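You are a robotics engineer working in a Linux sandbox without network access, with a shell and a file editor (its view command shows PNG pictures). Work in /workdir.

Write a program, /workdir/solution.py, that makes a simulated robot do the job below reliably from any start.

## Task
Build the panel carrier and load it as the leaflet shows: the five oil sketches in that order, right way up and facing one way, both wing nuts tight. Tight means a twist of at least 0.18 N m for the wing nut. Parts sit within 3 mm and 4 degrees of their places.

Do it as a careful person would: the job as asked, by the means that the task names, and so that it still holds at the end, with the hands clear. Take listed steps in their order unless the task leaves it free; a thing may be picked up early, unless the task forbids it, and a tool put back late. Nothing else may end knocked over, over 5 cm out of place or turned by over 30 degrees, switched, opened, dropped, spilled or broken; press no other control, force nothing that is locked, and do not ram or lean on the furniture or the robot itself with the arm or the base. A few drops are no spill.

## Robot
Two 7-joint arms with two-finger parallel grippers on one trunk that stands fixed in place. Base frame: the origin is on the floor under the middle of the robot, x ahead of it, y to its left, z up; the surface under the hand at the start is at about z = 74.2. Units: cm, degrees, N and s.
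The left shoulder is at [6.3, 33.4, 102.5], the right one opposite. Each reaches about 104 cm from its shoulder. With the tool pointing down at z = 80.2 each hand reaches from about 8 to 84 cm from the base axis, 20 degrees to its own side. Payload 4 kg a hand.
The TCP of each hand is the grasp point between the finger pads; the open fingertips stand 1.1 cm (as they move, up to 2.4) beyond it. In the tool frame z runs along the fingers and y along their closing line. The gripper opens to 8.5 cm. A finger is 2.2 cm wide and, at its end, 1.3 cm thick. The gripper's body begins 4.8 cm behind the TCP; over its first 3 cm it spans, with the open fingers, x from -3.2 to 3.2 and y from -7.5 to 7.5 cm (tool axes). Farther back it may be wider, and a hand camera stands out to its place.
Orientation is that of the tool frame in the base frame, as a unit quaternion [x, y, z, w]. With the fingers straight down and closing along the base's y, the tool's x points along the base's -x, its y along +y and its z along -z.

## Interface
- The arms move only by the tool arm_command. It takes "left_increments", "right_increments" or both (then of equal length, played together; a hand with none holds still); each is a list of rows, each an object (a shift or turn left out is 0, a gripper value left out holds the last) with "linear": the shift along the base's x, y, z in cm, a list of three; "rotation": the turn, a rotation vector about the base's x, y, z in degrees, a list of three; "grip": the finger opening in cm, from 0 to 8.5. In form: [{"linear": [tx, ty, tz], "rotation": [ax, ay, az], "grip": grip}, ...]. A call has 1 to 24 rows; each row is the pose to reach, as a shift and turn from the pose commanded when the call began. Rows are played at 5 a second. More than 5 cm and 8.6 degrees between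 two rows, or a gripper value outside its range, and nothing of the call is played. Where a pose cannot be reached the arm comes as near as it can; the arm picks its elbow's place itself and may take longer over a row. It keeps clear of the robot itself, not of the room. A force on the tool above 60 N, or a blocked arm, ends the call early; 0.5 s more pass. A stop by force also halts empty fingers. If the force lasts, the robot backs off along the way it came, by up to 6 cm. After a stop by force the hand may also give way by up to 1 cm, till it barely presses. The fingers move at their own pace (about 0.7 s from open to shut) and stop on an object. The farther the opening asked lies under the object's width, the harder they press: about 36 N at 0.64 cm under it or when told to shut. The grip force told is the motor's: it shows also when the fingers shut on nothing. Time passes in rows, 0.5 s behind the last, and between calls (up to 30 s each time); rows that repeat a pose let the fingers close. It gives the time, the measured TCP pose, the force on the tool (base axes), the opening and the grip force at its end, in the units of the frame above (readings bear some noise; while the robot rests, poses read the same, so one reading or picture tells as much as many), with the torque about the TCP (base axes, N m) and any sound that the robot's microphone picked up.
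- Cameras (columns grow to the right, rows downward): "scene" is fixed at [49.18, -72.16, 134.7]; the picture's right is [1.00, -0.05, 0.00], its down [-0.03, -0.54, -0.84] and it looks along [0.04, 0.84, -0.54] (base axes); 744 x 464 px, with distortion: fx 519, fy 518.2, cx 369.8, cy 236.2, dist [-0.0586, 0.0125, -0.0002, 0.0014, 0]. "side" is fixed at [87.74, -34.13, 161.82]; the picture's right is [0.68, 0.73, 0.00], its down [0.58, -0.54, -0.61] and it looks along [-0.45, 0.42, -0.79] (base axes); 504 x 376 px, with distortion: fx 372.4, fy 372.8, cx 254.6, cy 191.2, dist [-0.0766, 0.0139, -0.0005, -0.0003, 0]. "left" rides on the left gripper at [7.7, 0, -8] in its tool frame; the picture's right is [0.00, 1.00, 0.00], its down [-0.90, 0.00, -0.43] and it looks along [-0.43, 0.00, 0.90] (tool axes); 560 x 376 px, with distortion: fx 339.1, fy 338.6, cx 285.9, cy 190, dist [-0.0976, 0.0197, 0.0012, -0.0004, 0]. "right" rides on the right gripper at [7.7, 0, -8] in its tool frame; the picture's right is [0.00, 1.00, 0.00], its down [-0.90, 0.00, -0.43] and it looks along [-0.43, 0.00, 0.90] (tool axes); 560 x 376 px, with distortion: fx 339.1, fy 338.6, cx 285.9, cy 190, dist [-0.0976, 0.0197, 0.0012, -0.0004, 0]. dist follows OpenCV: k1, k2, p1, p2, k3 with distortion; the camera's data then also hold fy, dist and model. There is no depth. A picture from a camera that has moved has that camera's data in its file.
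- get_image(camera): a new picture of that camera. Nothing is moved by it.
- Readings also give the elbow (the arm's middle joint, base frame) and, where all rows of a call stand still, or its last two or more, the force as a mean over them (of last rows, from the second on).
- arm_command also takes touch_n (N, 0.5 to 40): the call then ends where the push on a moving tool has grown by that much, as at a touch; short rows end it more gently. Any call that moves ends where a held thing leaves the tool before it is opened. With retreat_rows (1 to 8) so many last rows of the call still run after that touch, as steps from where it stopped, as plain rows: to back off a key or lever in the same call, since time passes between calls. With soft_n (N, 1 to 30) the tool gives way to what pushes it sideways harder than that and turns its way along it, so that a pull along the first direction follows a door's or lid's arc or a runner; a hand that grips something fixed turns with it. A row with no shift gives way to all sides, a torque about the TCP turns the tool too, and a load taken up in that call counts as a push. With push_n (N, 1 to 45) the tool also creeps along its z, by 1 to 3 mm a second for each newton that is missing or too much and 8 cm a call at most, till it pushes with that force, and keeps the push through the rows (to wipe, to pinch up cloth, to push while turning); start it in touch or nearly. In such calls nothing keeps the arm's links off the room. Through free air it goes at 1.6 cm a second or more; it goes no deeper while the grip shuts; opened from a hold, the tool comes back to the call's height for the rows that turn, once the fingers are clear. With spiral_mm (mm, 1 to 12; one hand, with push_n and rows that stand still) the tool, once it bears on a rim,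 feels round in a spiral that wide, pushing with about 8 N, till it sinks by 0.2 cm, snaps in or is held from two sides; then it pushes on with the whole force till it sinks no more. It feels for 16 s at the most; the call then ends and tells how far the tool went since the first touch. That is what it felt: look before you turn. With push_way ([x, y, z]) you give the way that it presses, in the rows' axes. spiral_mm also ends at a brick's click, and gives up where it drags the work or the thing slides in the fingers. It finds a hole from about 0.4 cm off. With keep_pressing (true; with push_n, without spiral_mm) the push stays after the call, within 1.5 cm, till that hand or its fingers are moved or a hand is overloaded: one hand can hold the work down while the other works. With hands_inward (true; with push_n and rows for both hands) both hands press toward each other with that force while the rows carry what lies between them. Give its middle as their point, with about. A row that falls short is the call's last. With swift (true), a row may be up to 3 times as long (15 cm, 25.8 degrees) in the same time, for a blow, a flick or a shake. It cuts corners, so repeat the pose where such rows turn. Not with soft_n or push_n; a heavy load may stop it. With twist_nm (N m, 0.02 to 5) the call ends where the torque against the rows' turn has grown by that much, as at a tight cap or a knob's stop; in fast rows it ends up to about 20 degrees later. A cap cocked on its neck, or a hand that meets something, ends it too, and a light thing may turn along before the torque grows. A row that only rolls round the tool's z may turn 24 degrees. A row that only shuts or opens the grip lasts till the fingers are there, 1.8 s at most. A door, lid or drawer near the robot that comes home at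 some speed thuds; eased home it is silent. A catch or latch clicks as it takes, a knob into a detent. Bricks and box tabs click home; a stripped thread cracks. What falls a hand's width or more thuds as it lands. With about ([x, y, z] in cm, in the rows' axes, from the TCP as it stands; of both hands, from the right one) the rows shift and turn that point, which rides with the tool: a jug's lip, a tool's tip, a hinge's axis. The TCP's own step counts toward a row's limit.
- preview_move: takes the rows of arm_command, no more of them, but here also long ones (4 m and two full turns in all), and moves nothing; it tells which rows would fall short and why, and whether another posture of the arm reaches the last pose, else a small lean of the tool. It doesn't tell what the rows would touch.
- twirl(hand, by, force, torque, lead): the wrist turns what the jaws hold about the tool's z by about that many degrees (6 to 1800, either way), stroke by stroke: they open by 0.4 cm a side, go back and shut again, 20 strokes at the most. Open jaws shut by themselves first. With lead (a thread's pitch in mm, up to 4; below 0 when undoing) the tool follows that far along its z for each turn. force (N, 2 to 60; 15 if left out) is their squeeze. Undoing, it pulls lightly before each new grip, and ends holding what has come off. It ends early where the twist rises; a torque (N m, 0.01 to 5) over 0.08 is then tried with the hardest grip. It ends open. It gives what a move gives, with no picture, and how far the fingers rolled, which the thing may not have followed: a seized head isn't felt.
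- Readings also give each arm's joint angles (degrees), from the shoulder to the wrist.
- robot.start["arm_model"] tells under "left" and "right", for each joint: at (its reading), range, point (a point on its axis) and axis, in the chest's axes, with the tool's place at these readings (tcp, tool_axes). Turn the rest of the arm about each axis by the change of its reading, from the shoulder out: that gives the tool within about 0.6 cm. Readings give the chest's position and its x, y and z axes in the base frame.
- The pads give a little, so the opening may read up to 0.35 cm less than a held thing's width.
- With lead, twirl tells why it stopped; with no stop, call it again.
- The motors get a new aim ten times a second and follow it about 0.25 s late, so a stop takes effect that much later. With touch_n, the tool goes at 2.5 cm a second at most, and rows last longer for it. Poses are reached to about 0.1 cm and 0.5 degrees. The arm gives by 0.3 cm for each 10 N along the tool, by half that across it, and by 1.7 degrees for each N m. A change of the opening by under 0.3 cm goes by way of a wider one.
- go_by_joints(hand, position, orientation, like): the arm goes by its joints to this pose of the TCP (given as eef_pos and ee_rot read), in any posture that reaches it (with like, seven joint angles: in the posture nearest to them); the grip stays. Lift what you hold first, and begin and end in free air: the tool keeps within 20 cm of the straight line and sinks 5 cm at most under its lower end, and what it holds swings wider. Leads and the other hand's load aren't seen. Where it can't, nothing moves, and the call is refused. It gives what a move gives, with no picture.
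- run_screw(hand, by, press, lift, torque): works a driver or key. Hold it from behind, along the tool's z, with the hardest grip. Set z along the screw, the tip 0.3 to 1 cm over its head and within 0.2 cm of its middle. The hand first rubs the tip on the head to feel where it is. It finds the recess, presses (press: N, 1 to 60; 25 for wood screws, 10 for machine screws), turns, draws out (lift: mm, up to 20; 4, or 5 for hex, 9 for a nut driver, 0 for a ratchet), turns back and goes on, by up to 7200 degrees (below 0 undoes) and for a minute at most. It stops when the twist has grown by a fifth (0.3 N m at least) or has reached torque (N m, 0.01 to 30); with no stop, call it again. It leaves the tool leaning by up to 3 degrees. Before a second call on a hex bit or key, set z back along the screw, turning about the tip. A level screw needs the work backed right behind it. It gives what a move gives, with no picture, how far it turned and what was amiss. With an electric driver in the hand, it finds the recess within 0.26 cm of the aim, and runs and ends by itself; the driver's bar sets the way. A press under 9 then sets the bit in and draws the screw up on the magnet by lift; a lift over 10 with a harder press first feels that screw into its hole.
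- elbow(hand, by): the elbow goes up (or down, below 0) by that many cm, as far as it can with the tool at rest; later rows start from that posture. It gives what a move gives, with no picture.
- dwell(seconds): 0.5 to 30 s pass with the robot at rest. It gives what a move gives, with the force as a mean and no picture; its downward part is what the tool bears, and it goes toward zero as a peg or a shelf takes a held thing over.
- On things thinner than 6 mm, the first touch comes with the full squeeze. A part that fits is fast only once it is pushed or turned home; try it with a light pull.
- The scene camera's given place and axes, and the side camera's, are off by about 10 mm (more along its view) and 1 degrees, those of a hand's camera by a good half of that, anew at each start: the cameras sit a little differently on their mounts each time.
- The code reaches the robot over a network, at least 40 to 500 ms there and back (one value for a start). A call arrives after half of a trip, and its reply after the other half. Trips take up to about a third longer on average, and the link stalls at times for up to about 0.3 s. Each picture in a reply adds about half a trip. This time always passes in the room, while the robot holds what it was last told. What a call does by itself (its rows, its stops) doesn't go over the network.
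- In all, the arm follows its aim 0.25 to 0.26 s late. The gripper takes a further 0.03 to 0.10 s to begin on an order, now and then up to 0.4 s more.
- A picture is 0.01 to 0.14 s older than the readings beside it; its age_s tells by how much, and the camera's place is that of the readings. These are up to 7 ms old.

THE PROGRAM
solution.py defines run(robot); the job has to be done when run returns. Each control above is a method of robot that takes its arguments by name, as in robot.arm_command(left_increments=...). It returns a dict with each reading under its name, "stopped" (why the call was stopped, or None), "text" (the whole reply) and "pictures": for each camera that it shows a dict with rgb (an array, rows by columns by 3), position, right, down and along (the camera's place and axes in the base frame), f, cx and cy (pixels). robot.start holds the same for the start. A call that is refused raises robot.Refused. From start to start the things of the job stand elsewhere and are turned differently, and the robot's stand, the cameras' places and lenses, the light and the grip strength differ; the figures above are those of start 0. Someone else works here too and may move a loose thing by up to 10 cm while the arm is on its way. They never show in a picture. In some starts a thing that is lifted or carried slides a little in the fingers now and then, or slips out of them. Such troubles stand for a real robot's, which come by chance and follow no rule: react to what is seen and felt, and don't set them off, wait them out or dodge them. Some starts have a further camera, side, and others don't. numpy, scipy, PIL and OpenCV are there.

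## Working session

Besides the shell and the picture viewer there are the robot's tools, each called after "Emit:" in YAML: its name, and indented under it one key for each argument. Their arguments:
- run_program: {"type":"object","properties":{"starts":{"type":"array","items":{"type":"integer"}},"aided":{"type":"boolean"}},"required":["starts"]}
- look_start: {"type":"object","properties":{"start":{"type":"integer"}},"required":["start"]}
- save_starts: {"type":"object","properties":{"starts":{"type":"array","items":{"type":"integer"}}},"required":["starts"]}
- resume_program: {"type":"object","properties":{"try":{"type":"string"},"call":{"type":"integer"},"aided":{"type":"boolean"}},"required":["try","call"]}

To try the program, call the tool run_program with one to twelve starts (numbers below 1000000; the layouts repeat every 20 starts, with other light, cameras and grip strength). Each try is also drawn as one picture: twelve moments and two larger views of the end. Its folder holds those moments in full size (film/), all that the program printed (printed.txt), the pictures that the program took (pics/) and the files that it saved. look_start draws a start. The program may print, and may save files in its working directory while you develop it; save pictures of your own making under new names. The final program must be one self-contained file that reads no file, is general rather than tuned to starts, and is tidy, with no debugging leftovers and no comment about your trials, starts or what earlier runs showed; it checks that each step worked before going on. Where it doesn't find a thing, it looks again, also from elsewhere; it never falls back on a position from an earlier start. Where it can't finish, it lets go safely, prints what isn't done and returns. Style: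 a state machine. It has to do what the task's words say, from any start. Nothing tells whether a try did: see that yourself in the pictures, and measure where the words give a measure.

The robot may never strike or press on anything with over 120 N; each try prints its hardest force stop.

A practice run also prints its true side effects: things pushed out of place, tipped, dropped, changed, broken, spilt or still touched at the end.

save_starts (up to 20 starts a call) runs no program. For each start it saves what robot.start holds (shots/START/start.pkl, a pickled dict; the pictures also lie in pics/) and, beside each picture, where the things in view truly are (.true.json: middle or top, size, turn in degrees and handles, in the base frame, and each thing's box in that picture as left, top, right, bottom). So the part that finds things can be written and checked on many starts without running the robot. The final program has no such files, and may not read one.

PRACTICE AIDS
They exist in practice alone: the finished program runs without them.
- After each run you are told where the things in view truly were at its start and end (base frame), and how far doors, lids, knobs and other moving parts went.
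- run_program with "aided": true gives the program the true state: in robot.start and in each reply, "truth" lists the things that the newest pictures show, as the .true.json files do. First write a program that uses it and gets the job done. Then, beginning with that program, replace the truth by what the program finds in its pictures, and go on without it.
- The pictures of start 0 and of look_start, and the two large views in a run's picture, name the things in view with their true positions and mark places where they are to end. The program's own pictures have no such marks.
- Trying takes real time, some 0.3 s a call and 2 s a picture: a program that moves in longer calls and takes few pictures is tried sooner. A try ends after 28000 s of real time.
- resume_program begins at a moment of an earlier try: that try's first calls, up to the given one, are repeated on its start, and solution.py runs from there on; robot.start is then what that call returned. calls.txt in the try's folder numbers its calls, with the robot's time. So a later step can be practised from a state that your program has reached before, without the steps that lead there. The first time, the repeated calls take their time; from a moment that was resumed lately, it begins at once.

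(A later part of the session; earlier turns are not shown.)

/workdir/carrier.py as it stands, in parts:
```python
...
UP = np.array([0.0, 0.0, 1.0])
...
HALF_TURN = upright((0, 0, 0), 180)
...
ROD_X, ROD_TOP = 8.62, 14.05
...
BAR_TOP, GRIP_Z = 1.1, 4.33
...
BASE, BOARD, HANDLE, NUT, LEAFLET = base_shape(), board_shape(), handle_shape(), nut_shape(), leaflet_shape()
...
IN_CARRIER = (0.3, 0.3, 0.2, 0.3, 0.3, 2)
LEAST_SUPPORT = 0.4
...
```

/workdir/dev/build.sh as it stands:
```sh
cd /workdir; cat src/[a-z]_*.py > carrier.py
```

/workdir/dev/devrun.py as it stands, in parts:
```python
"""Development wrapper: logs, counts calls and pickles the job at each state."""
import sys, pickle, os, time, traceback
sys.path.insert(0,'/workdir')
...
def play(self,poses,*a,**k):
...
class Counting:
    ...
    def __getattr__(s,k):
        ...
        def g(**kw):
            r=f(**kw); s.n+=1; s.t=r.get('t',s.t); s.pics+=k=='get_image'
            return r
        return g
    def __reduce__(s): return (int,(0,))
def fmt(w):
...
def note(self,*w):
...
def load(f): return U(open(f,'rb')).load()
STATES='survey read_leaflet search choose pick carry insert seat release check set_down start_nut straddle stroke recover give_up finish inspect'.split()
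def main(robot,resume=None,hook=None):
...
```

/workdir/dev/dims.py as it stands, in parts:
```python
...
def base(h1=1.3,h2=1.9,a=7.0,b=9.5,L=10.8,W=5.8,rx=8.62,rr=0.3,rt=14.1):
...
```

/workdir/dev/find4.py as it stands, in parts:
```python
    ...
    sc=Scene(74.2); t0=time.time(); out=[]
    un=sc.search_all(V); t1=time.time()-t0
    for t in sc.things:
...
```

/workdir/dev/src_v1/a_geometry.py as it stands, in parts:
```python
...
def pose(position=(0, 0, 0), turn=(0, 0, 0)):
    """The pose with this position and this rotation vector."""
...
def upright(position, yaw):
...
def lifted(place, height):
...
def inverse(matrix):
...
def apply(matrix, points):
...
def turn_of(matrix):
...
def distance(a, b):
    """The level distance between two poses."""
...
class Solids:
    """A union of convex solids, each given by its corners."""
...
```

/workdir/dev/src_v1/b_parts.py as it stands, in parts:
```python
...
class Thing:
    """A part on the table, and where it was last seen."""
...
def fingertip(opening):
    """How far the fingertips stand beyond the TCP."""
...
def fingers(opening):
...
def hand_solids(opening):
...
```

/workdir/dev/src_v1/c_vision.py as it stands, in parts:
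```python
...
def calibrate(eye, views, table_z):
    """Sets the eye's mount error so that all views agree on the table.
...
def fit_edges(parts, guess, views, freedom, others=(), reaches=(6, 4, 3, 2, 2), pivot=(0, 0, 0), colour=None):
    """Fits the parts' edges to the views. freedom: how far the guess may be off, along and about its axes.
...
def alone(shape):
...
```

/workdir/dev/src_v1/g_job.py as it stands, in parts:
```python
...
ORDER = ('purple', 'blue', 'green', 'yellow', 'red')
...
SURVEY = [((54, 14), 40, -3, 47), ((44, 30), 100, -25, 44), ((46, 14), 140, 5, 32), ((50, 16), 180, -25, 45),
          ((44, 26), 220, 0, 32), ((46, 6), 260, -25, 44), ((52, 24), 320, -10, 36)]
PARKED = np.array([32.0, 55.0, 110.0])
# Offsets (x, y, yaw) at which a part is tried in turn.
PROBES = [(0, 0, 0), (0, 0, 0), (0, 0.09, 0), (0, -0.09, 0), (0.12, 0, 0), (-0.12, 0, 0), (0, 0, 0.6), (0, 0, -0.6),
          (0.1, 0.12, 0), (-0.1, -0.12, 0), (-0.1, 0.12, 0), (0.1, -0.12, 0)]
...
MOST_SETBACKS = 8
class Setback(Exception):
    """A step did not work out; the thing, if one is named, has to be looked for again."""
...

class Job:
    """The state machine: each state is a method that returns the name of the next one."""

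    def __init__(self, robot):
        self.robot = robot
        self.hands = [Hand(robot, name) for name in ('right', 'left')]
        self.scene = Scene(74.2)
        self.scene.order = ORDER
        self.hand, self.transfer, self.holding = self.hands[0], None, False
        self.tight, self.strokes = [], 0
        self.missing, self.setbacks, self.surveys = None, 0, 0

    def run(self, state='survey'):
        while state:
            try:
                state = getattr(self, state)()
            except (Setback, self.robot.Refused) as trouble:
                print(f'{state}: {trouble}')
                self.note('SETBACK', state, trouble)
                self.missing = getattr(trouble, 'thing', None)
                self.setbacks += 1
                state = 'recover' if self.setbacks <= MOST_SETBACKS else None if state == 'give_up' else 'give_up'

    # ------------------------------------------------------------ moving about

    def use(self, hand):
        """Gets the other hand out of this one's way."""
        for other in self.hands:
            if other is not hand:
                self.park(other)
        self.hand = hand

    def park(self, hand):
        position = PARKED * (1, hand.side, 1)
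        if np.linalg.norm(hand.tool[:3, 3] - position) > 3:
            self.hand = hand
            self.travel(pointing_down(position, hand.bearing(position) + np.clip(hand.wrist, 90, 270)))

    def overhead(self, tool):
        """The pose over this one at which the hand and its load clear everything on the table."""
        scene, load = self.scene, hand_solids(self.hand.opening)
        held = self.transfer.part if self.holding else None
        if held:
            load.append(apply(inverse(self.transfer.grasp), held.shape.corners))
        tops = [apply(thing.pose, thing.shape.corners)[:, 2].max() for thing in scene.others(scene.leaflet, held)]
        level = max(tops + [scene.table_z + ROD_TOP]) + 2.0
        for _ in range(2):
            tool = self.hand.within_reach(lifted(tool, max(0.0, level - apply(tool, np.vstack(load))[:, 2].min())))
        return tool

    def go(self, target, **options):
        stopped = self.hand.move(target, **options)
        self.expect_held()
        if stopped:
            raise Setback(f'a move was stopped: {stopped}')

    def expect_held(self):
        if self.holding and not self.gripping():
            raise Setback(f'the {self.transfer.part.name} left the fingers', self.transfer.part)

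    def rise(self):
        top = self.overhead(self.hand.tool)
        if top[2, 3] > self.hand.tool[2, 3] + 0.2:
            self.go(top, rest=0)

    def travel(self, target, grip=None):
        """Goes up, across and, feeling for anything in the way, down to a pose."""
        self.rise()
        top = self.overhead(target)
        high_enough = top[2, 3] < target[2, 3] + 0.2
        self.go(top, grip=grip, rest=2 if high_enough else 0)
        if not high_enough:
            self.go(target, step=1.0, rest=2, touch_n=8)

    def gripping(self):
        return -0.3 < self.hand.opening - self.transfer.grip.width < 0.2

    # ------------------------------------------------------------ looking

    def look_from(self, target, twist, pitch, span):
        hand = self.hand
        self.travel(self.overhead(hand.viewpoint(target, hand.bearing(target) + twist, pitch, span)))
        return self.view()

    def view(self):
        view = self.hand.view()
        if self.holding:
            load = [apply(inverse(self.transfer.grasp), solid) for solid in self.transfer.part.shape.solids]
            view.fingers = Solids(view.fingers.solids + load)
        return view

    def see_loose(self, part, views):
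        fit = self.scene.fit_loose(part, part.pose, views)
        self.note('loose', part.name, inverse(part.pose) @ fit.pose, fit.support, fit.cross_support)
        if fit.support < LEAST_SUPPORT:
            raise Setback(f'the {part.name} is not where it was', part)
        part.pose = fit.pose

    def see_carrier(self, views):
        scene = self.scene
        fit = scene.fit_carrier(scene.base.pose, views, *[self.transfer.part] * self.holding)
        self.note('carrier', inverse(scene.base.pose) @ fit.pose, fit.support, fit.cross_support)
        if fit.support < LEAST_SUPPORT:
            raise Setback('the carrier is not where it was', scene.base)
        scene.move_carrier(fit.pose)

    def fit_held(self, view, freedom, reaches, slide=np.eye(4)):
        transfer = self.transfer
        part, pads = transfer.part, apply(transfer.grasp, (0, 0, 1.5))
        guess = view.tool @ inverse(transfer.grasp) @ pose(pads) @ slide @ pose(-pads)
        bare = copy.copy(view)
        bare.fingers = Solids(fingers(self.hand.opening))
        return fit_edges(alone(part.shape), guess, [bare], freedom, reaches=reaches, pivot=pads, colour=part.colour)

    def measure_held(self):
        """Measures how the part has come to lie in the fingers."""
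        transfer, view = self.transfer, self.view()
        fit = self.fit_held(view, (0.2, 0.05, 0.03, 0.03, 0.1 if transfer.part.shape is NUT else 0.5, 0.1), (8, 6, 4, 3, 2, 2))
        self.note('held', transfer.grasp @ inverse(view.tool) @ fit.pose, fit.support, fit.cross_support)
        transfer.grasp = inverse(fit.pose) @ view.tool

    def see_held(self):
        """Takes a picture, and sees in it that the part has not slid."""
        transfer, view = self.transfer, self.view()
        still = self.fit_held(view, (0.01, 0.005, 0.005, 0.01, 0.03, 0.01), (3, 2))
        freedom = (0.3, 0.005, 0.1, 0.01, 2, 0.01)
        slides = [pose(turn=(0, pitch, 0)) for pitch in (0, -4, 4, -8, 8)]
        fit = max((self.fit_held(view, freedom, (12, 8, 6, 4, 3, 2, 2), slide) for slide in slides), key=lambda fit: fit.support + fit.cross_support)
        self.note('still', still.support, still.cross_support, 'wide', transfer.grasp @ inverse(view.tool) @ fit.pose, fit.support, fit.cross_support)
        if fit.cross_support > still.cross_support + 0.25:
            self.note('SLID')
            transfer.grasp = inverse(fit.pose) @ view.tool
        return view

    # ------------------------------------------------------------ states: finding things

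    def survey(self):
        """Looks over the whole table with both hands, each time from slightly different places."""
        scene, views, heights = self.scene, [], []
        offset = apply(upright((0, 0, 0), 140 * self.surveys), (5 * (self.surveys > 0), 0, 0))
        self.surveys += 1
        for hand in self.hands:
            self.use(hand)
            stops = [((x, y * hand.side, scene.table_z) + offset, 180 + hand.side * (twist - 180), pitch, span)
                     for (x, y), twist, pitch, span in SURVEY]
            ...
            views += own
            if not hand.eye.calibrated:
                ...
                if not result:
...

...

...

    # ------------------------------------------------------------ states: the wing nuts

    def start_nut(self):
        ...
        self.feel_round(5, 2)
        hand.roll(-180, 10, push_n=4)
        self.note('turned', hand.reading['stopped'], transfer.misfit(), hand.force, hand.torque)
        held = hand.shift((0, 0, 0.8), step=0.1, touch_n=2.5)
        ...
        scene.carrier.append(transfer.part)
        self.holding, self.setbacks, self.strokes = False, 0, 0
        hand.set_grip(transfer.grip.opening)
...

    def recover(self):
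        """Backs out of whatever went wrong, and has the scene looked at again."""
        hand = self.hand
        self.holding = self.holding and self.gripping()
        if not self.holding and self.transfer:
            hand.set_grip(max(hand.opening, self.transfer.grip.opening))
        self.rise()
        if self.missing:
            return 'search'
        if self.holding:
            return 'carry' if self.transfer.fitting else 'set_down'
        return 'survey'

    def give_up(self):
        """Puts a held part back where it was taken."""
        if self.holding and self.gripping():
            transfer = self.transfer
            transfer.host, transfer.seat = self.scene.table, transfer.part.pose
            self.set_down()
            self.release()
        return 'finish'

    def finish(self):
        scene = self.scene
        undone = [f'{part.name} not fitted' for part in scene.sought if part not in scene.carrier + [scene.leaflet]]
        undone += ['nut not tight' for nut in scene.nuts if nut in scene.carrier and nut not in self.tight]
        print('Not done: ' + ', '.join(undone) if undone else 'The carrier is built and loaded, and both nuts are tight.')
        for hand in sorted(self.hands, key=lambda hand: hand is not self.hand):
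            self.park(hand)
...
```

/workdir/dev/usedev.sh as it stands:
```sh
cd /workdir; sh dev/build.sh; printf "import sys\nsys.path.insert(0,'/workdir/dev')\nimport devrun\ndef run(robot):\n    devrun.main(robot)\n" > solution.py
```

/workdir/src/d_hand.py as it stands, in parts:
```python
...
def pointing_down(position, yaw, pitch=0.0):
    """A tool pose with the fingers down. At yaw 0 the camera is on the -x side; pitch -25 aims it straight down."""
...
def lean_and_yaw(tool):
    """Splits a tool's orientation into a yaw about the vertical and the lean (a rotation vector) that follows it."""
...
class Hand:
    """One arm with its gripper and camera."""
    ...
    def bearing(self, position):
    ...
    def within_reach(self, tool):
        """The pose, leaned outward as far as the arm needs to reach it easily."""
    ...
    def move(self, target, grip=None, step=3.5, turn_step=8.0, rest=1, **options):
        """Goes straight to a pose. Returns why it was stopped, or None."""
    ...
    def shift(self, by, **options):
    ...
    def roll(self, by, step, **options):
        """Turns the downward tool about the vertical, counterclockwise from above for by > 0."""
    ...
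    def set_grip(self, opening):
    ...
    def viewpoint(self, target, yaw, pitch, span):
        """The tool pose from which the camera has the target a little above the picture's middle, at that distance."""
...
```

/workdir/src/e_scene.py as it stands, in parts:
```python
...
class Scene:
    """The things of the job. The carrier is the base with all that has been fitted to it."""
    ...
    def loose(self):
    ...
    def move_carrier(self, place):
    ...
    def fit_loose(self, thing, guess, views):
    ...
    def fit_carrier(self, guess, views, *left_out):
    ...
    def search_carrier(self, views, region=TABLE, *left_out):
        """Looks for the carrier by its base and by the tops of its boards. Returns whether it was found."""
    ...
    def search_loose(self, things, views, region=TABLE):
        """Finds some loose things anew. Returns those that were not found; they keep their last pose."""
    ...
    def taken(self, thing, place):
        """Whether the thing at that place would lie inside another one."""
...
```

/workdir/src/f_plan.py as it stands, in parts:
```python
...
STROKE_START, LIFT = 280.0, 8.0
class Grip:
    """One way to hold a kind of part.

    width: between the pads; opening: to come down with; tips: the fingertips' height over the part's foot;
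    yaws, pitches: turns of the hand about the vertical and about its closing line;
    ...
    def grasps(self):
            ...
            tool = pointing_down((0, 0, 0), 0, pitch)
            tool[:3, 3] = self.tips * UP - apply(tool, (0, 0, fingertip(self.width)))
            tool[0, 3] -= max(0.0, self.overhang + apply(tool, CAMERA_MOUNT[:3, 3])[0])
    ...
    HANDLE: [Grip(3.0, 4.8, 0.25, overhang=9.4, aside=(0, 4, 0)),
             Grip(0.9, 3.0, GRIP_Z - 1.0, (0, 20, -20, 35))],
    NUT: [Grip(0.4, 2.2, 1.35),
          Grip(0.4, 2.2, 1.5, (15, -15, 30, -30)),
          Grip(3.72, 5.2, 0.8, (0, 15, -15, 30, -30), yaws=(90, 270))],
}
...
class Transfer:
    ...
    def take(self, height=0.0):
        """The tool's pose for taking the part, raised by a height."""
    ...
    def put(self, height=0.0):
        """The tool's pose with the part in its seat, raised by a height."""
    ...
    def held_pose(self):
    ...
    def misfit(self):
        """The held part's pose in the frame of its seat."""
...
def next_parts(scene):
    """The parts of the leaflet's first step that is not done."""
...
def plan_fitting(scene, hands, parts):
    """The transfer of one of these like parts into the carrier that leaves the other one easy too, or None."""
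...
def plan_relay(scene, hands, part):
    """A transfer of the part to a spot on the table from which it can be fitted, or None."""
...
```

```bash
cd /workdir; python - <<'E'
def sub(f,a,b):
    s=open(f).read(); assert s.count(a)==1,(f,a,s.count(a)); open(f,'w').write(s.replace(a,b))
P='src/f_plan.py'; J='src/g_job.py'
sub(P,"tool[:3, 3] = self.tips * UP - apply(tool, (0, 0, fingertip(self.width)))",
 "tool[:3, 3] = (self.tips + 1.1 * abs(tool[2, 0])) * UP - apply(tool, (0, 0, fingertip(self.width)))")
sub(P,"tips: the fingertips' height over the part's foot;","tips: the fingers' least height over the part's foot;")
sub(P,"Grip(0.9, 3.0, GRIP_Z - 1.0,","Grip(0.9, 3.0, GRIP_Z - 1.3,")
sub(P,"Grip(0.4, 2.2, 1.5, (15,","Grip(0.4, 2.2, 1.15, (15,")
sub(P,"Grip(3.72, 5.2, 0.8,","Grip(3.72, 5.2, 0.5,")
s=open(J).read()
a=s.index("class Job:"); b=s.index("    # ------------------------------------------------------------ states: the wing nuts")
new='''class Job:
    """The state machine: each state is a method that returns the name of the next one."""

    def __init__(self, robot):
        self.robot = robot
        self.hands = [Hand(robot, name) for name in ('right', 'left')]
        self.scene = Scene(74.2)
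        self.scene.order = ORDER
        self.hand, self.holder, self.transfer = self.hands[0], None, None
        self.tight, self.strokes = [], 0
        self.missing, self.setbacks, self.surveys = None, 0, 0

    def run(self, state='survey'):
        while state:
            try:
                state = getattr(self, state)()
            except (Setback, self.robot.Refused) as trouble:
                print(f'{state}: {trouble}')
                self.note('SETBACK', state, trouble)
                self.missing = getattr(trouble, 'thing', None)
                self.setbacks += 1
                after = {'give_up': 'finish', 'finish': None}
                state = after.get(state, 'recover' if self.setbacks <= MOST_SETBACKS else 'give_up')

    # ------------------------------------------------------------ moving about

    @property
    def held(self):
        """The part in the hand that is in use, as a list of one or none."""
        return [self.transfer.part] * (self.hand is self.holder)

    def use(self, hand):
        """Gets the other hand out of this one's way."""
        for other in self.hands:
            if other is not hand:
                self.park(other)
        self.hand = hand

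    def park(self, hand):
        position = PARKED * (1, hand.side, 1)
        if np.linalg.norm(hand.tool[:3, 3] - position) > 3:
            self.hand = hand
            self.travel(pointing_down(position, hand.bearing(position) + np.clip(hand.wrist, 90, 270)))

    def load(self):
        """The held part's solids, in the tool's frame."""
        return [apply(inverse(self.transfer.grasp), solid) for part in self.held for solid in part.shape.solids]

    def overhead(self, tool):
        """The pose over this one at which the hand and its load clear everything on the table."""
        scene, corners = self.scene, np.vstack(hand_solids(self.hand.opening) + self.load())
        tops = [apply(thing.pose, thing.shape.corners)[:, 2].max() for thing in scene.others(scene.leaflet, *self.held)]
        level = max(tops + [scene.table_z + ROD_TOP]) + (4.0 if self.held else 2.0)
        for _ in range(2):
            tool = self.hand.within_reach(lifted(tool, max(0.0, level - apply(tool, corners)[:, 2].min())))
        return tool

    def go(self, target, **options):
        stopped = self.hand.move(target, **options)
        self.expect_held()
        if stopped:
            raise Setback(f'a move was stopped: {stopped}')

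    def gripping(self):
        return -0.3 < self.transfer.hand.opening - self.transfer.grip.width < 0.2

    def expect_held(self):
        if self.held and not self.gripping():
            self.note('LOST', self.transfer.held_pose(), self.hand.opening, self.hand.reading['stopped'])
            raise Setback(f'the {self.transfer.part.name} left the fingers', self.transfer.part)

    def rise(self):
        top = self.overhead(self.hand.tool)
        if top[2, 3] > self.hand.tool[2, 3] + 0.2:
            self.go(top, rest=0)

    def travel(self, target, grip=None):
        """Goes up, across and, feeling for anything in the way, down to a pose."""
        self.rise()
        top = self.overhead(target)
        high_enough = top[2, 3] < target[2, 3] + 0.2
        self.go(top, grip=grip, rest=2 if high_enough else 0)
        if not high_enough:
            self.go(target, step=1.0, rest=2, touch_n=8)

    # ------------------------------------------------------------ looking

    def look_from(self, target, twist, pitch, span):
        hand = self.hand
        self.travel(self.overhead(hand.viewpoint(target, hand.bearing(target) + twist, pitch, span)))
        return self.view()

    def view(self):
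        view = self.hand.view()
        view.fingers = Solids(view.fingers.solids + self.load())
        return view

    def see_loose(self, part, views):
        fit = self.scene.fit_loose(part, part.pose, views)
        self.note('loose', part.name, inverse(part.pose) @ fit.pose, fit.support, fit.cross_support)
        if fit.support < LEAST_SUPPORT:
            raise Setback(f'the {part.name} is not where it was', part)
        part.pose = fit.pose

    def see_carrier(self, views):
        scene = self.scene
        fit = scene.fit_carrier(scene.base.pose, views, *self.held)
        self.note('carrier', inverse(scene.base.pose) @ fit.pose, fit.support, fit.cross_support)
        if fit.support < LEAST_SUPPORT - 0.08:
            raise Setback('the carrier is not where it was', scene.base)
        scene.move_carrier(fit.pose)

    def fit_held(self, view, freedom, reaches, slide=np.eye(4), others=(), colour=None):
        """Fits the held part, which may have moved about the point between the pads."""
        transfer = self.transfer
        pads = apply(transfer.grasp, (0, 0, 1.5))
        guess = transfer.held_pose() @ pose(pads) @ slide @ pose(-pads)
        return fit_edges(alone(transfer.part.shape), guess, [view], freedom, others, reaches, pads, colour)

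    def measure_held(self):
        """Measures how the part has come to lie in the fingers. Returns whether that is about as expected."""
        transfer, view = self.transfer, self.hand.view()
        freedom = (0.2, 0.05, 0.03, 0.03, 0.1 if transfer.part.shape is NUT else 0.5, 0.1)
        fit = self.fit_held(view, freedom, (8, 6, 4, 3, 2, 2), colour=transfer.part.colour)
        self.note('held', inverse(transfer.held_pose()) @ fit.pose, fit.support, fit.cross_support)
        if fit.cross_support < 0.13 and fit.support < 0.7:
            return False
        transfer.grasp = inverse(fit.pose) @ self.hand.tool
        return True

    def see_held(self):
        """Takes a picture, and sees in it that the part has not slid in the fingers."""
        part, view = self.transfer.part, self.hand.view()
        still = self.fit_held(view, (0.01, 0.005, 0.005, 0.01, 0.03, 0.01), (3, 2), colour=part.colour)
        free = self.fit_held(view, (0.2, 0.02, 0.1, 0.03, 1, 0.05), (8, 6, 4, 3, 2), colour=part.colour)
        moved = np.abs(apply(free.pose, part.shape.corners) - apply(still.pose, part.shape.corners)).max()
        self.note('still', still.support, still.cross_support, 'free', inverse(still.pose) @ free.pose, free.support, free.cross_support, moved)
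        if still.support < 0.25 or moved > 0.35 or (still.cross_support < 0.13 and moved > 0.12):
            raise Setback(f'the {part.name} slid in the fingers')
        view.fingers = Solids(view.fingers.solids + self.load())
        return view

    # ------------------------------------------------------------ states: finding things

    def survey(self):
        """Looks over the whole table with both hands, each time from slightly different places."""
        scene, views, heights = self.scene, [], []
        offset = apply(upright((0, 0, 0), 140 * self.surveys), (5 * (self.surveys > 0), 0, 0))
        self.surveys += 1
        for hand in self.hands:
            self.use(hand)
            stops = [((x, y * hand.side, scene.table_z) + offset, 180 + hand.side * (twist - 180), pitch, span)
                     for (x, y), twist, pitch, span in SURVEY]
            stops.sort(key=lambda stop: stop[1], reverse=bool(hand.wrist > 180))
            own = [self.look_from(*stop) for stop in stops]
            views += own
            if not hand.eye.calibrated:
                result = calibrate(hand.eye, own, scene.table_z)
                self.note('calibration', hand.name, result)
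                if not result:
                    raise Setback(f'the {hand.name} camera saw too little of the table')
                heights.append(result[0])
                hand.eye.calibrated = True
        if heights:
            scene.table_z = float(np.mean(heights))
        if not scene.search_carrier(views):
            raise Setback('the base was not found')
        unseen = scene.search_loose(scene.loose(), views)
        self.note('found', *[(t.name, t.pose) for t in scene.things], 'unseen', *[t.name for t in unseen])
        needed = [thing.name for thing in unseen if thing.pose is None or thing in next_parts(scene)]
        if needed:
            raise Setback(f'not found: {", ".join(needed)}')
        self.choose_front()
        return 'choose'

    def choose_front(self):
        """Either long side of the empty carrier can be its front; takes the one that is easier to load."""
        scene = self.scene
        if any(part.colour for part in scene.carrier):
            return
        fronts = [scene.base.pose, scene.base.pose @ HALF_TURN]
        costs = []
        for scene.base.pose in fronts:
            plans = [plan_fitting(scene, self.hands, [sketch]) for sketch in scene.sketches.values()]
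            costs.append(sum(option.cost if option else 1000 for option in plans))
        scene.base.pose = fronts[np.argmin(costs)]

    def search(self):
        """Looks round the place where the missing thing was last seen."""
        scene, thing = self.scene, self.missing
        centre = np.r_[(scene.stand if thing.colour else thing).pose[:2, 3], scene.table_z + 5]
        twists = sorted((70, 140, 220, 290), reverse=bool(self.hand.wrist > 180))
        views = [self.look_from(centre, twist, -15, 38) for twist in twists]
        reach = 25 if thing.colour else 16
        region = centre[:2] - reach, centre[:2] + reach
        if thing is scene.base:
            if not scene.search_carrier(views, region, *self.held):
                raise Setback('the carrier was not found nearby', thing if self.held else None)
            return 'carry' if self.held else 'choose'
        sought = [other for other in scene.loose() if other.colour] if thing.colour else [thing]
        unseen = scene.search_loose(sought, views, region)
        self.note('search', thing.name, thing.pose, 'unseen', *[t.name for t in unseen])
        return 'survey' if thing in unseen else 'choose'

    # ------------------------------------------------------------ states: fitting a part

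    def choose(self):
        scene = self.scene
        if any(nut in scene.carrier and nut not in self.tight for nut in scene.nuts):
            return 'straddle'
        parts = next_parts(scene)
        if not parts:
            return 'finish'
        self.transfer = plan_fitting(scene, self.hands, parts) or plan_relay(scene, self.hands, parts[0])
        if not self.transfer:
            raise Setback(f'no way was found to fit the {parts[0].name}')
        self.note('transfer', self.transfer.part.name, self.transfer.hand.name, self.transfer.part.pose, self.transfer.seat, self.transfer.grasp, self.transfer.cost)
        return 'pick'

    def pick(self):
        transfer = self.transfer
        hand, part, grip = transfer.hand, transfer.part, transfer.grip
        self.use(hand)
        over = part.shape.high[2] - grip.tips + 1.5
        self.travel(hand.within_reach(transfer.take(over + 7)), grip.opening)
        views = [self.view()]
        self.see_loose(part, views)
        self.go(transfer.take(over), step=1.0, rest=2, touch_n=6)
        views.append(self.view())
        self.see_loose(part, views[1:])
        self.see_loose(part, views)
        self.go(transfer.take(over - 0.8), rest=0)
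        if hand.move(transfer.take(), step=0.5, touch_n=4):
            raise Setback(f'the fingers met something beside the {part.name}', part)
        hand.set_grip(0)
        self.note('gripped', hand.opening, hand.reading[hand.name + '_grasp_force'], inverse(transfer.take()) @ hand.tool)
        if not self.gripping():
            raise Setback(f'the fingers did not close on the {part.name}', part)
        self.holder = hand
        # The pads square the part up; only what lies in their plane is kept of the tool's error.
        error = inverse(transfer.take()) @ hand.tool
        transfer.grasp = transfer.grasp @ pose(error[:3, 3] * (1, 0, 1), turn_of(error) * (0, 1, 0))
        return 'lift'

    def lift(self):
        """Draws the part straight up from its place, and puts it back if it does not sit well in the fingers."""
        transfer = self.transfer
        self.go(lifted(self.hand.tool, LIFT), step=0.5, rest=2, touch_n=12)
        if not self.measure_held():
            self.lower(LIFT + 0.5, 0.4, 3)
            self.holder = None
            raise Setback(f'the {transfer.part.name} did not sit well in the fingers', transfer.part)
        return 'carry' if transfer.fitting else 'set_down'

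    def carry(self):
        """Takes the part over its seat, looking at the carrier from one side and from there."""
        transfer = self.transfer
        hover = transfer.put(transfer.entry + 0.6)
        aside = pointing_down((0, 0, 0), lean_and_yaw(hover)[1])[:3, :3] @ transfer.grip.aside
        self.travel(self.overhead(pose(aside) @ hover))
        views = [self.see_held()]
        self.see_carrier(views)
        self.travel(transfer.put(transfer.entry + 0.6))
        views.append(self.see_held())
        self.see_carrier(views)
        return 'start_nut' if transfer.part.shape is NUT else 'insert'

    def inspect(self):
        """Shows the held part's broad side to the other hand's camera, to measure how it lies in the fingers."""
        transfer, holder = self.transfer, self.hand
        self.travel(self.overhead(pointing_down(SHOWN, 180)))
        self.hand = watcher = next(hand for hand in self.hands if hand is not holder)
        middle = apply(transfer.held_pose(), transfer.part.shape.high / 2 * UP)
        self.travel(watcher.viewpoint(middle, -90 * watcher.side, 45, 30), 8.5)
        view = self.view()
        self.use(holder)
        others = [Thing('hand', Solids(hand_solids(holder.opening)), holder.tool)]
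        size = transfer.part.shape.high[2]
        slides = [pose((0, 0, -drop), (0, pitch, 0)) for drop in np.arange(0, size / 4, 0.5) for pitch in (0, -6, 6)]
        fit = max((self.fit_held(view, (0.5, 0.01, 0.5, 0.02, 5, 0.02), (8, 6, 4, 3, 2, 2), slide, others)
                   for slide in slides), key=lambda fit: fit.support)
        self.note('side view', inverse(transfer.held_pose()) @ fit.pose, fit.support, fit.cross_support)
        if fit.support > LEAST_SUPPORT:
            transfer.grasp = inverse(fit.pose) @ holder.tool
        self.measure_held()
        return 'carry'

    def line_up(self, offset=(0, 0, 0), tries=3):
        """Brings the part just over its way in, off by some x, y and yaw."""
        transfer = self.transfer
        seat = transfer.host.pose @ transfer.seat @ upright((*offset[:2], transfer.entry + 0.2), offset[2])
        for _ in range(tries):
            self.hand.move(seat @ transfer.grasp, touch_n=3)
            error = inverse(seat) @ transfer.held_pose()
            self.note('align', error, self.hand.reading['stopped'])
            if np.abs(error[:2, 3]).max() < 0.05 and np.abs(turn_of(error)).max() < 0.4:
                break

    def lower(self, by, step, touch):
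        """Lowers the held part until it touches. Returns how far it then is over its seat."""
        stopped = self.hand.shift((0, 0, -by), step=step, touch_n=touch)
        self.note('lower', stopped, self.transfer.misfit(), self.hand.force, self.hand.torque)
        self.expect_held()
        return self.transfer.misfit()[2, 3]

    def feel_round(self, push, width):
        self.hand.play([self.hand.tool] * 4, push_n=push, spiral_mm=width, push_way=[0, 0, -1])
        self.note('spiral', self.hand.reading['stopped'], self.transfer.misfit(), self.hand.force)
        self.expect_held()
        return self.transfer.misfit()[2, 3]

    def insert(self):
        """Probes lightly for the way in: a hard push on one caught end would turn the part in the fingers."""
        transfer = self.transfer
        for count, offset in enumerate(PROBES):
            self.line_up(offset, 2 if count else 3)
            height = self.lower(1.1, 0.12, 2)
            if height > transfer.entry - 0.5 and transfer.part.shape is BOARD:
                height = self.feel_round(6, 3)
            if height < transfer.entry - 0.5:
                return 'seat'
        raise Setback(f'the {transfer.part.name} did not go in')

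    def seat(self):
        """Slides the part down into its seat; a board that stands on the housing's rim is wiggled in."""
        transfer, hand = self.transfer, self.hand
        for attempt in range(7 if transfer.part.shape is BOARD else 3):
            height = transfer.misfit()[2, 3]
            if attempt and transfer.part.shape is BOARD and height < 1:
                wiggle = [upright((0, 0.15 * math.sin(4 * angle), 0), (1 + attempt) * math.sin(angle))
                          for angle in np.linspace(0, 2 * np.pi, 22)]
                seat = lifted(transfer.host.pose @ transfer.seat, height)
                hand.play([seat @ step @ transfer.grasp for step in wiggle], push_n=5, push_way=[0, 0, -1])
                self.note('wiggle', hand.reading['stopped'], transfer.misfit(), hand.force)
                self.go(transfer.put(transfer.misfit()[2, 3] + 0.3))
            elif attempt:
                self.go(transfer.put(height + 0.2))
            height = self.lower(transfer.misfit()[2, 3] + 0.7, 0.4, 3.5)
            if height < -0.55:
                raise Setback(f'the {transfer.part.name} met no seat', self.scene.base)
            if height < 0.25:
                return 'release'
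        raise Setback(f'the {transfer.part.name} did not go home')

    def release(self):
        scene, transfer = self.scene, self.transfer
        part = transfer.part
        self.hand.set_grip(0.9 if part.colour else transfer.grip.opening)
        self.holder = None
        part.pose = transfer.host.pose @ transfer.seat
        if transfer.fitting:
            scene.carrier.append(part)
        self.go(lifted(self.hand.tool, part.shape.high[2] - transfer.grip.tips + 3), step=1.0, rest=2)
        return 'check' if transfer.fitting else 'choose'

    def check(self):
        """Sees that the part sits in its seat."""
        scene, part = self.scene, self.transfer.part
        views = [self.view()]
        self.see_carrier(views)
        fit = fit_edges(alone(part.shape), part.pose, views, IN_CARRIER, scene.others(part), colour=part.colour)
        self.note('check', part.name, inverse(part.pose) @ fit.pose, fit.support, fit.cross_support)
        if fit.support < LEAST_SUPPORT:
            scene.carrier.remove(part)
            raise Setback(f'the {part.name} is not in its seat', part)
        self.setbacks = 0
        return 'choose'

    def set_down(self):
        """Stands the part on its spot outside the carrier."""
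        transfer = self.transfer
        self.travel(transfer.put(transfer.entry + 2.5))
        self.lower(transfer.entry + 3.5, 0.2, 3)
        return 'release'

'''
s=s[:a]+new+s[b:]
s=s.replace("PARKED = np.array([32.0, 55.0, 110.0])","PARKED, SHOWN = np.array([32.0, 55.0, 110.0]), np.array([44.0, 0.0, 108.0])")
s=s.replace('''        hand.roll(-180, 10, push_n=4)
''','''        axis = pose(transfer.held_pose()[:3, 3])
        hand.play([axis @ upright((0, 0, 0), -8 * k) @ inverse(axis) @ hand.tool for k in range(1, 24)],
                  push_n=4, push_way=[0, 0, -1])
''')
s=s.replace("self.holding, self.setbacks, self.strokes = False, 0, 0","self.holder, self.setbacks, self.strokes = None, 0, 0")
a=s.index("    def recover(self):"); b=s.index("    def finish(self):")
s=s[:a]+'''    def recover(self):
        """Backs out of whatever went wrong, and has the scene or the held part looked at again."""
        transfer = self.transfer
        if self.holder and self.gripping():
            self.use(self.holder)
            if transfer.misfit()[2, 3] < transfer.entry + 1 and distance(transfer.held_pose(), transfer.put()) < 4:
                self.hand.shift((0, 0, transfer.entry + 1 - transfer.misfit()[2, 3]), step=0.5, touch_n=12)
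        else:
            self.holder = None
            if transfer and self.hand.opening < transfer.grip.opening:
                self.hand.set_grip(transfer.grip.opening)
        self.rise()
        if self.missing:
            return 'search'
        if self.held:
            return 'inspect' if transfer.fitting else 'set_down'
        return 'survey'

    def give_up(self):
        """Puts a held part back where it was taken."""
        if self.holder and self.gripping():
            transfer, self.hand = self.transfer, self.holder
            transfer.host, transfer.seat = self.scene.table, transfer.part.pose
            self.set_down()
            self.release()
        return 'finish'

'''+s[b:]
open(J,'w').write(s)
E
grep -n holding src/*.py; sed -i "s/STATES='survey/STATES='lift survey/" dev/devrun.py; sed -i 's/un=sc.search_all(V)/sc.search_carrier(V); un=sc.search_loose(sc.loose(),V)/' dev/find4.py; sh dev/build.sh; cd dev; (python plan1.py 0 1 2 3 4 5 6 7 8 9 > /tmp/p1.txt &  python plan1.py 10 11 12 13 14 15 16 17 18 19 > /tmp/p2.txt; wait); cat /tmp/p1.txt /tmp/p2.txt
```

```text
0 boL 0 r1.5 | boL 0 r1.2 | puL 5 p10 | blR 5 | grR 4 | yeR 3 | reR 2 | haL 0 | nuL 1 | nuL 1 6
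1 boL 1 | boL 2 | puR 0 | blR 0 | grR 0 | yeR 0 | reR 0 | haL 0 | nuR 1 | nuL 1 8
2 boR 0 | boR 0 | puR 0 | blR 0 | grR 2 | yeR 0 | reR 0 | haL 0 | nuL 1 | nuR 1 12
3 boL 0 | boL 1 | puR 0 | blR 0 | grR 0 | yeR 0 | reR 0 | haL 0 | nuR 1 | RELAY1 3cm nuR 5 p15 r1.0 | nuR 1 r1.4 18
4 boL 0 | boL 0 | puR 0 | blR 0 | grR 0 | yeR 0 | reR 0 | haL 0 | nuR 0 | nuL 18 r0.4 9
5 boL 0 | boR 1 | puR 0 | blR 0 | grR 0 | yeR 0 | reR 0 | haL 0 r1.1 | nuL 0 r1.1 | nuR 0 r1.5 11
6 boL 0 | boR 1 | puR 2 | blR 1 | grR 4 | yeR 1 | reR 1 | haL 0 | nuR 1 | nuL 1 r1.2 12
7 boL 0 | boL 1 | puR 1 | blR 0 | grR 3 | yeR 0 | reR 0 | haL 0 | nuL 1 | nuL 2 8
8 boR 1 | boL 1 | puR 0 | blR 0 | grR 0 | yeR 0 | reR 0 | haL 0 r1.5 | nuR 1 r1.1 | nuL 2 11
9 boL 0 | boL 1 | puR 0 | blR 0 | grR 0 | yeR 0 | reR 0 | haL 0 | nuR 1 | nuL 8 r0.8 9
10 boR 0 | boR 1 | puR 0 | blR 0 | grR 0 | yeR 0 | reR 0 | haL 3 | nuL 1 | nuR 23 r0.2 12
11 boL 0 r1.3 | boR 5 p10 | puR 0 | blR 0 | grR 0 | yeR 1 | reR 0 | haL 1 | nuR 2 | RELAY1 5cm nuL 4 p15 | nuR 5 9
12 boR 0 | boR 1 | puR 0 | blR 0 | grR 2 | yeR 0 | reR 0 | haL 0 r1.3 | nuL 0 | nuL 1 11
13 boL 0 | boL 1 | puR 0 | blR 0 | grR 0 | yeR 0 | reR 0 | haL 0 | nuL 1 | RELAY2 5cm nuL 4 p15 r1.0 | nuL 2 r1.1 19
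14 boL 0 | boR 0 | puR 4 | blR 0 | grL 4 p10 | yeR 0 | reR 1 | haL 0 | nuL 0 | nuL 13 r0.6 12
15 boL 1 | boL 2 p10 | puR 0 | blR 0 | grR 0 | yeR 2 | reR 0 | haL 1 | nuR 0 | nuR 1 15
16 boL 0 | boL 1 | puR 1 | blR 0 | grR 0 | yeR 0 | reR 0 | haL 0 | nuR 2 | RELAY1 8cm nuR 10 p15 r1.5 | nuR 1 r1.2 22
17 boL 0 | boL 5 p10 | puR 1 | blR 3 | grR 0 | yeR 8 p12 | reR 1 | haL 1 | nuL 3 | RELAY1 2cm nuR 9 p15 | nuR 4 r1.1 11
18 boL 3 r0.9 | boL 0 | puR 2 | blR 1 | grR 1 | yeR 1 | reR 0 | haL 0 | nuR 4 | nuL 7 r0.8 9
19 boL 0 | boR 1 | puR 0 | blR 0 | grR 0 | yeR 0 | reR 0 | haR 0 | nuR 2 r1.3 | nuR 19 r0.4 9
```

```bash
cd /workdir; python - <<'E'
s=open('dev/devrun.py').read()
s=s.replace("s.pics+=k=='get_image'\n","s.pics+=k=='get_image'\n            if k=='get_image' and isinstance(r.get('truth'),list): open('truth.jsonl','a').write(json.dumps([s.n,s.pics,r['truth']])+'\\n')\n")
s=s.replace("import sys, pickle,","import json, sys, pickle,")
open('dev/devrun.py','w').write(s)
E
sh dev/usedev.sh; cat solution.py
```

```text
import sys
sys.path.insert(0,'/workdir/dev')
import devrun
def run(robot):
    devrun.main(robot)
```

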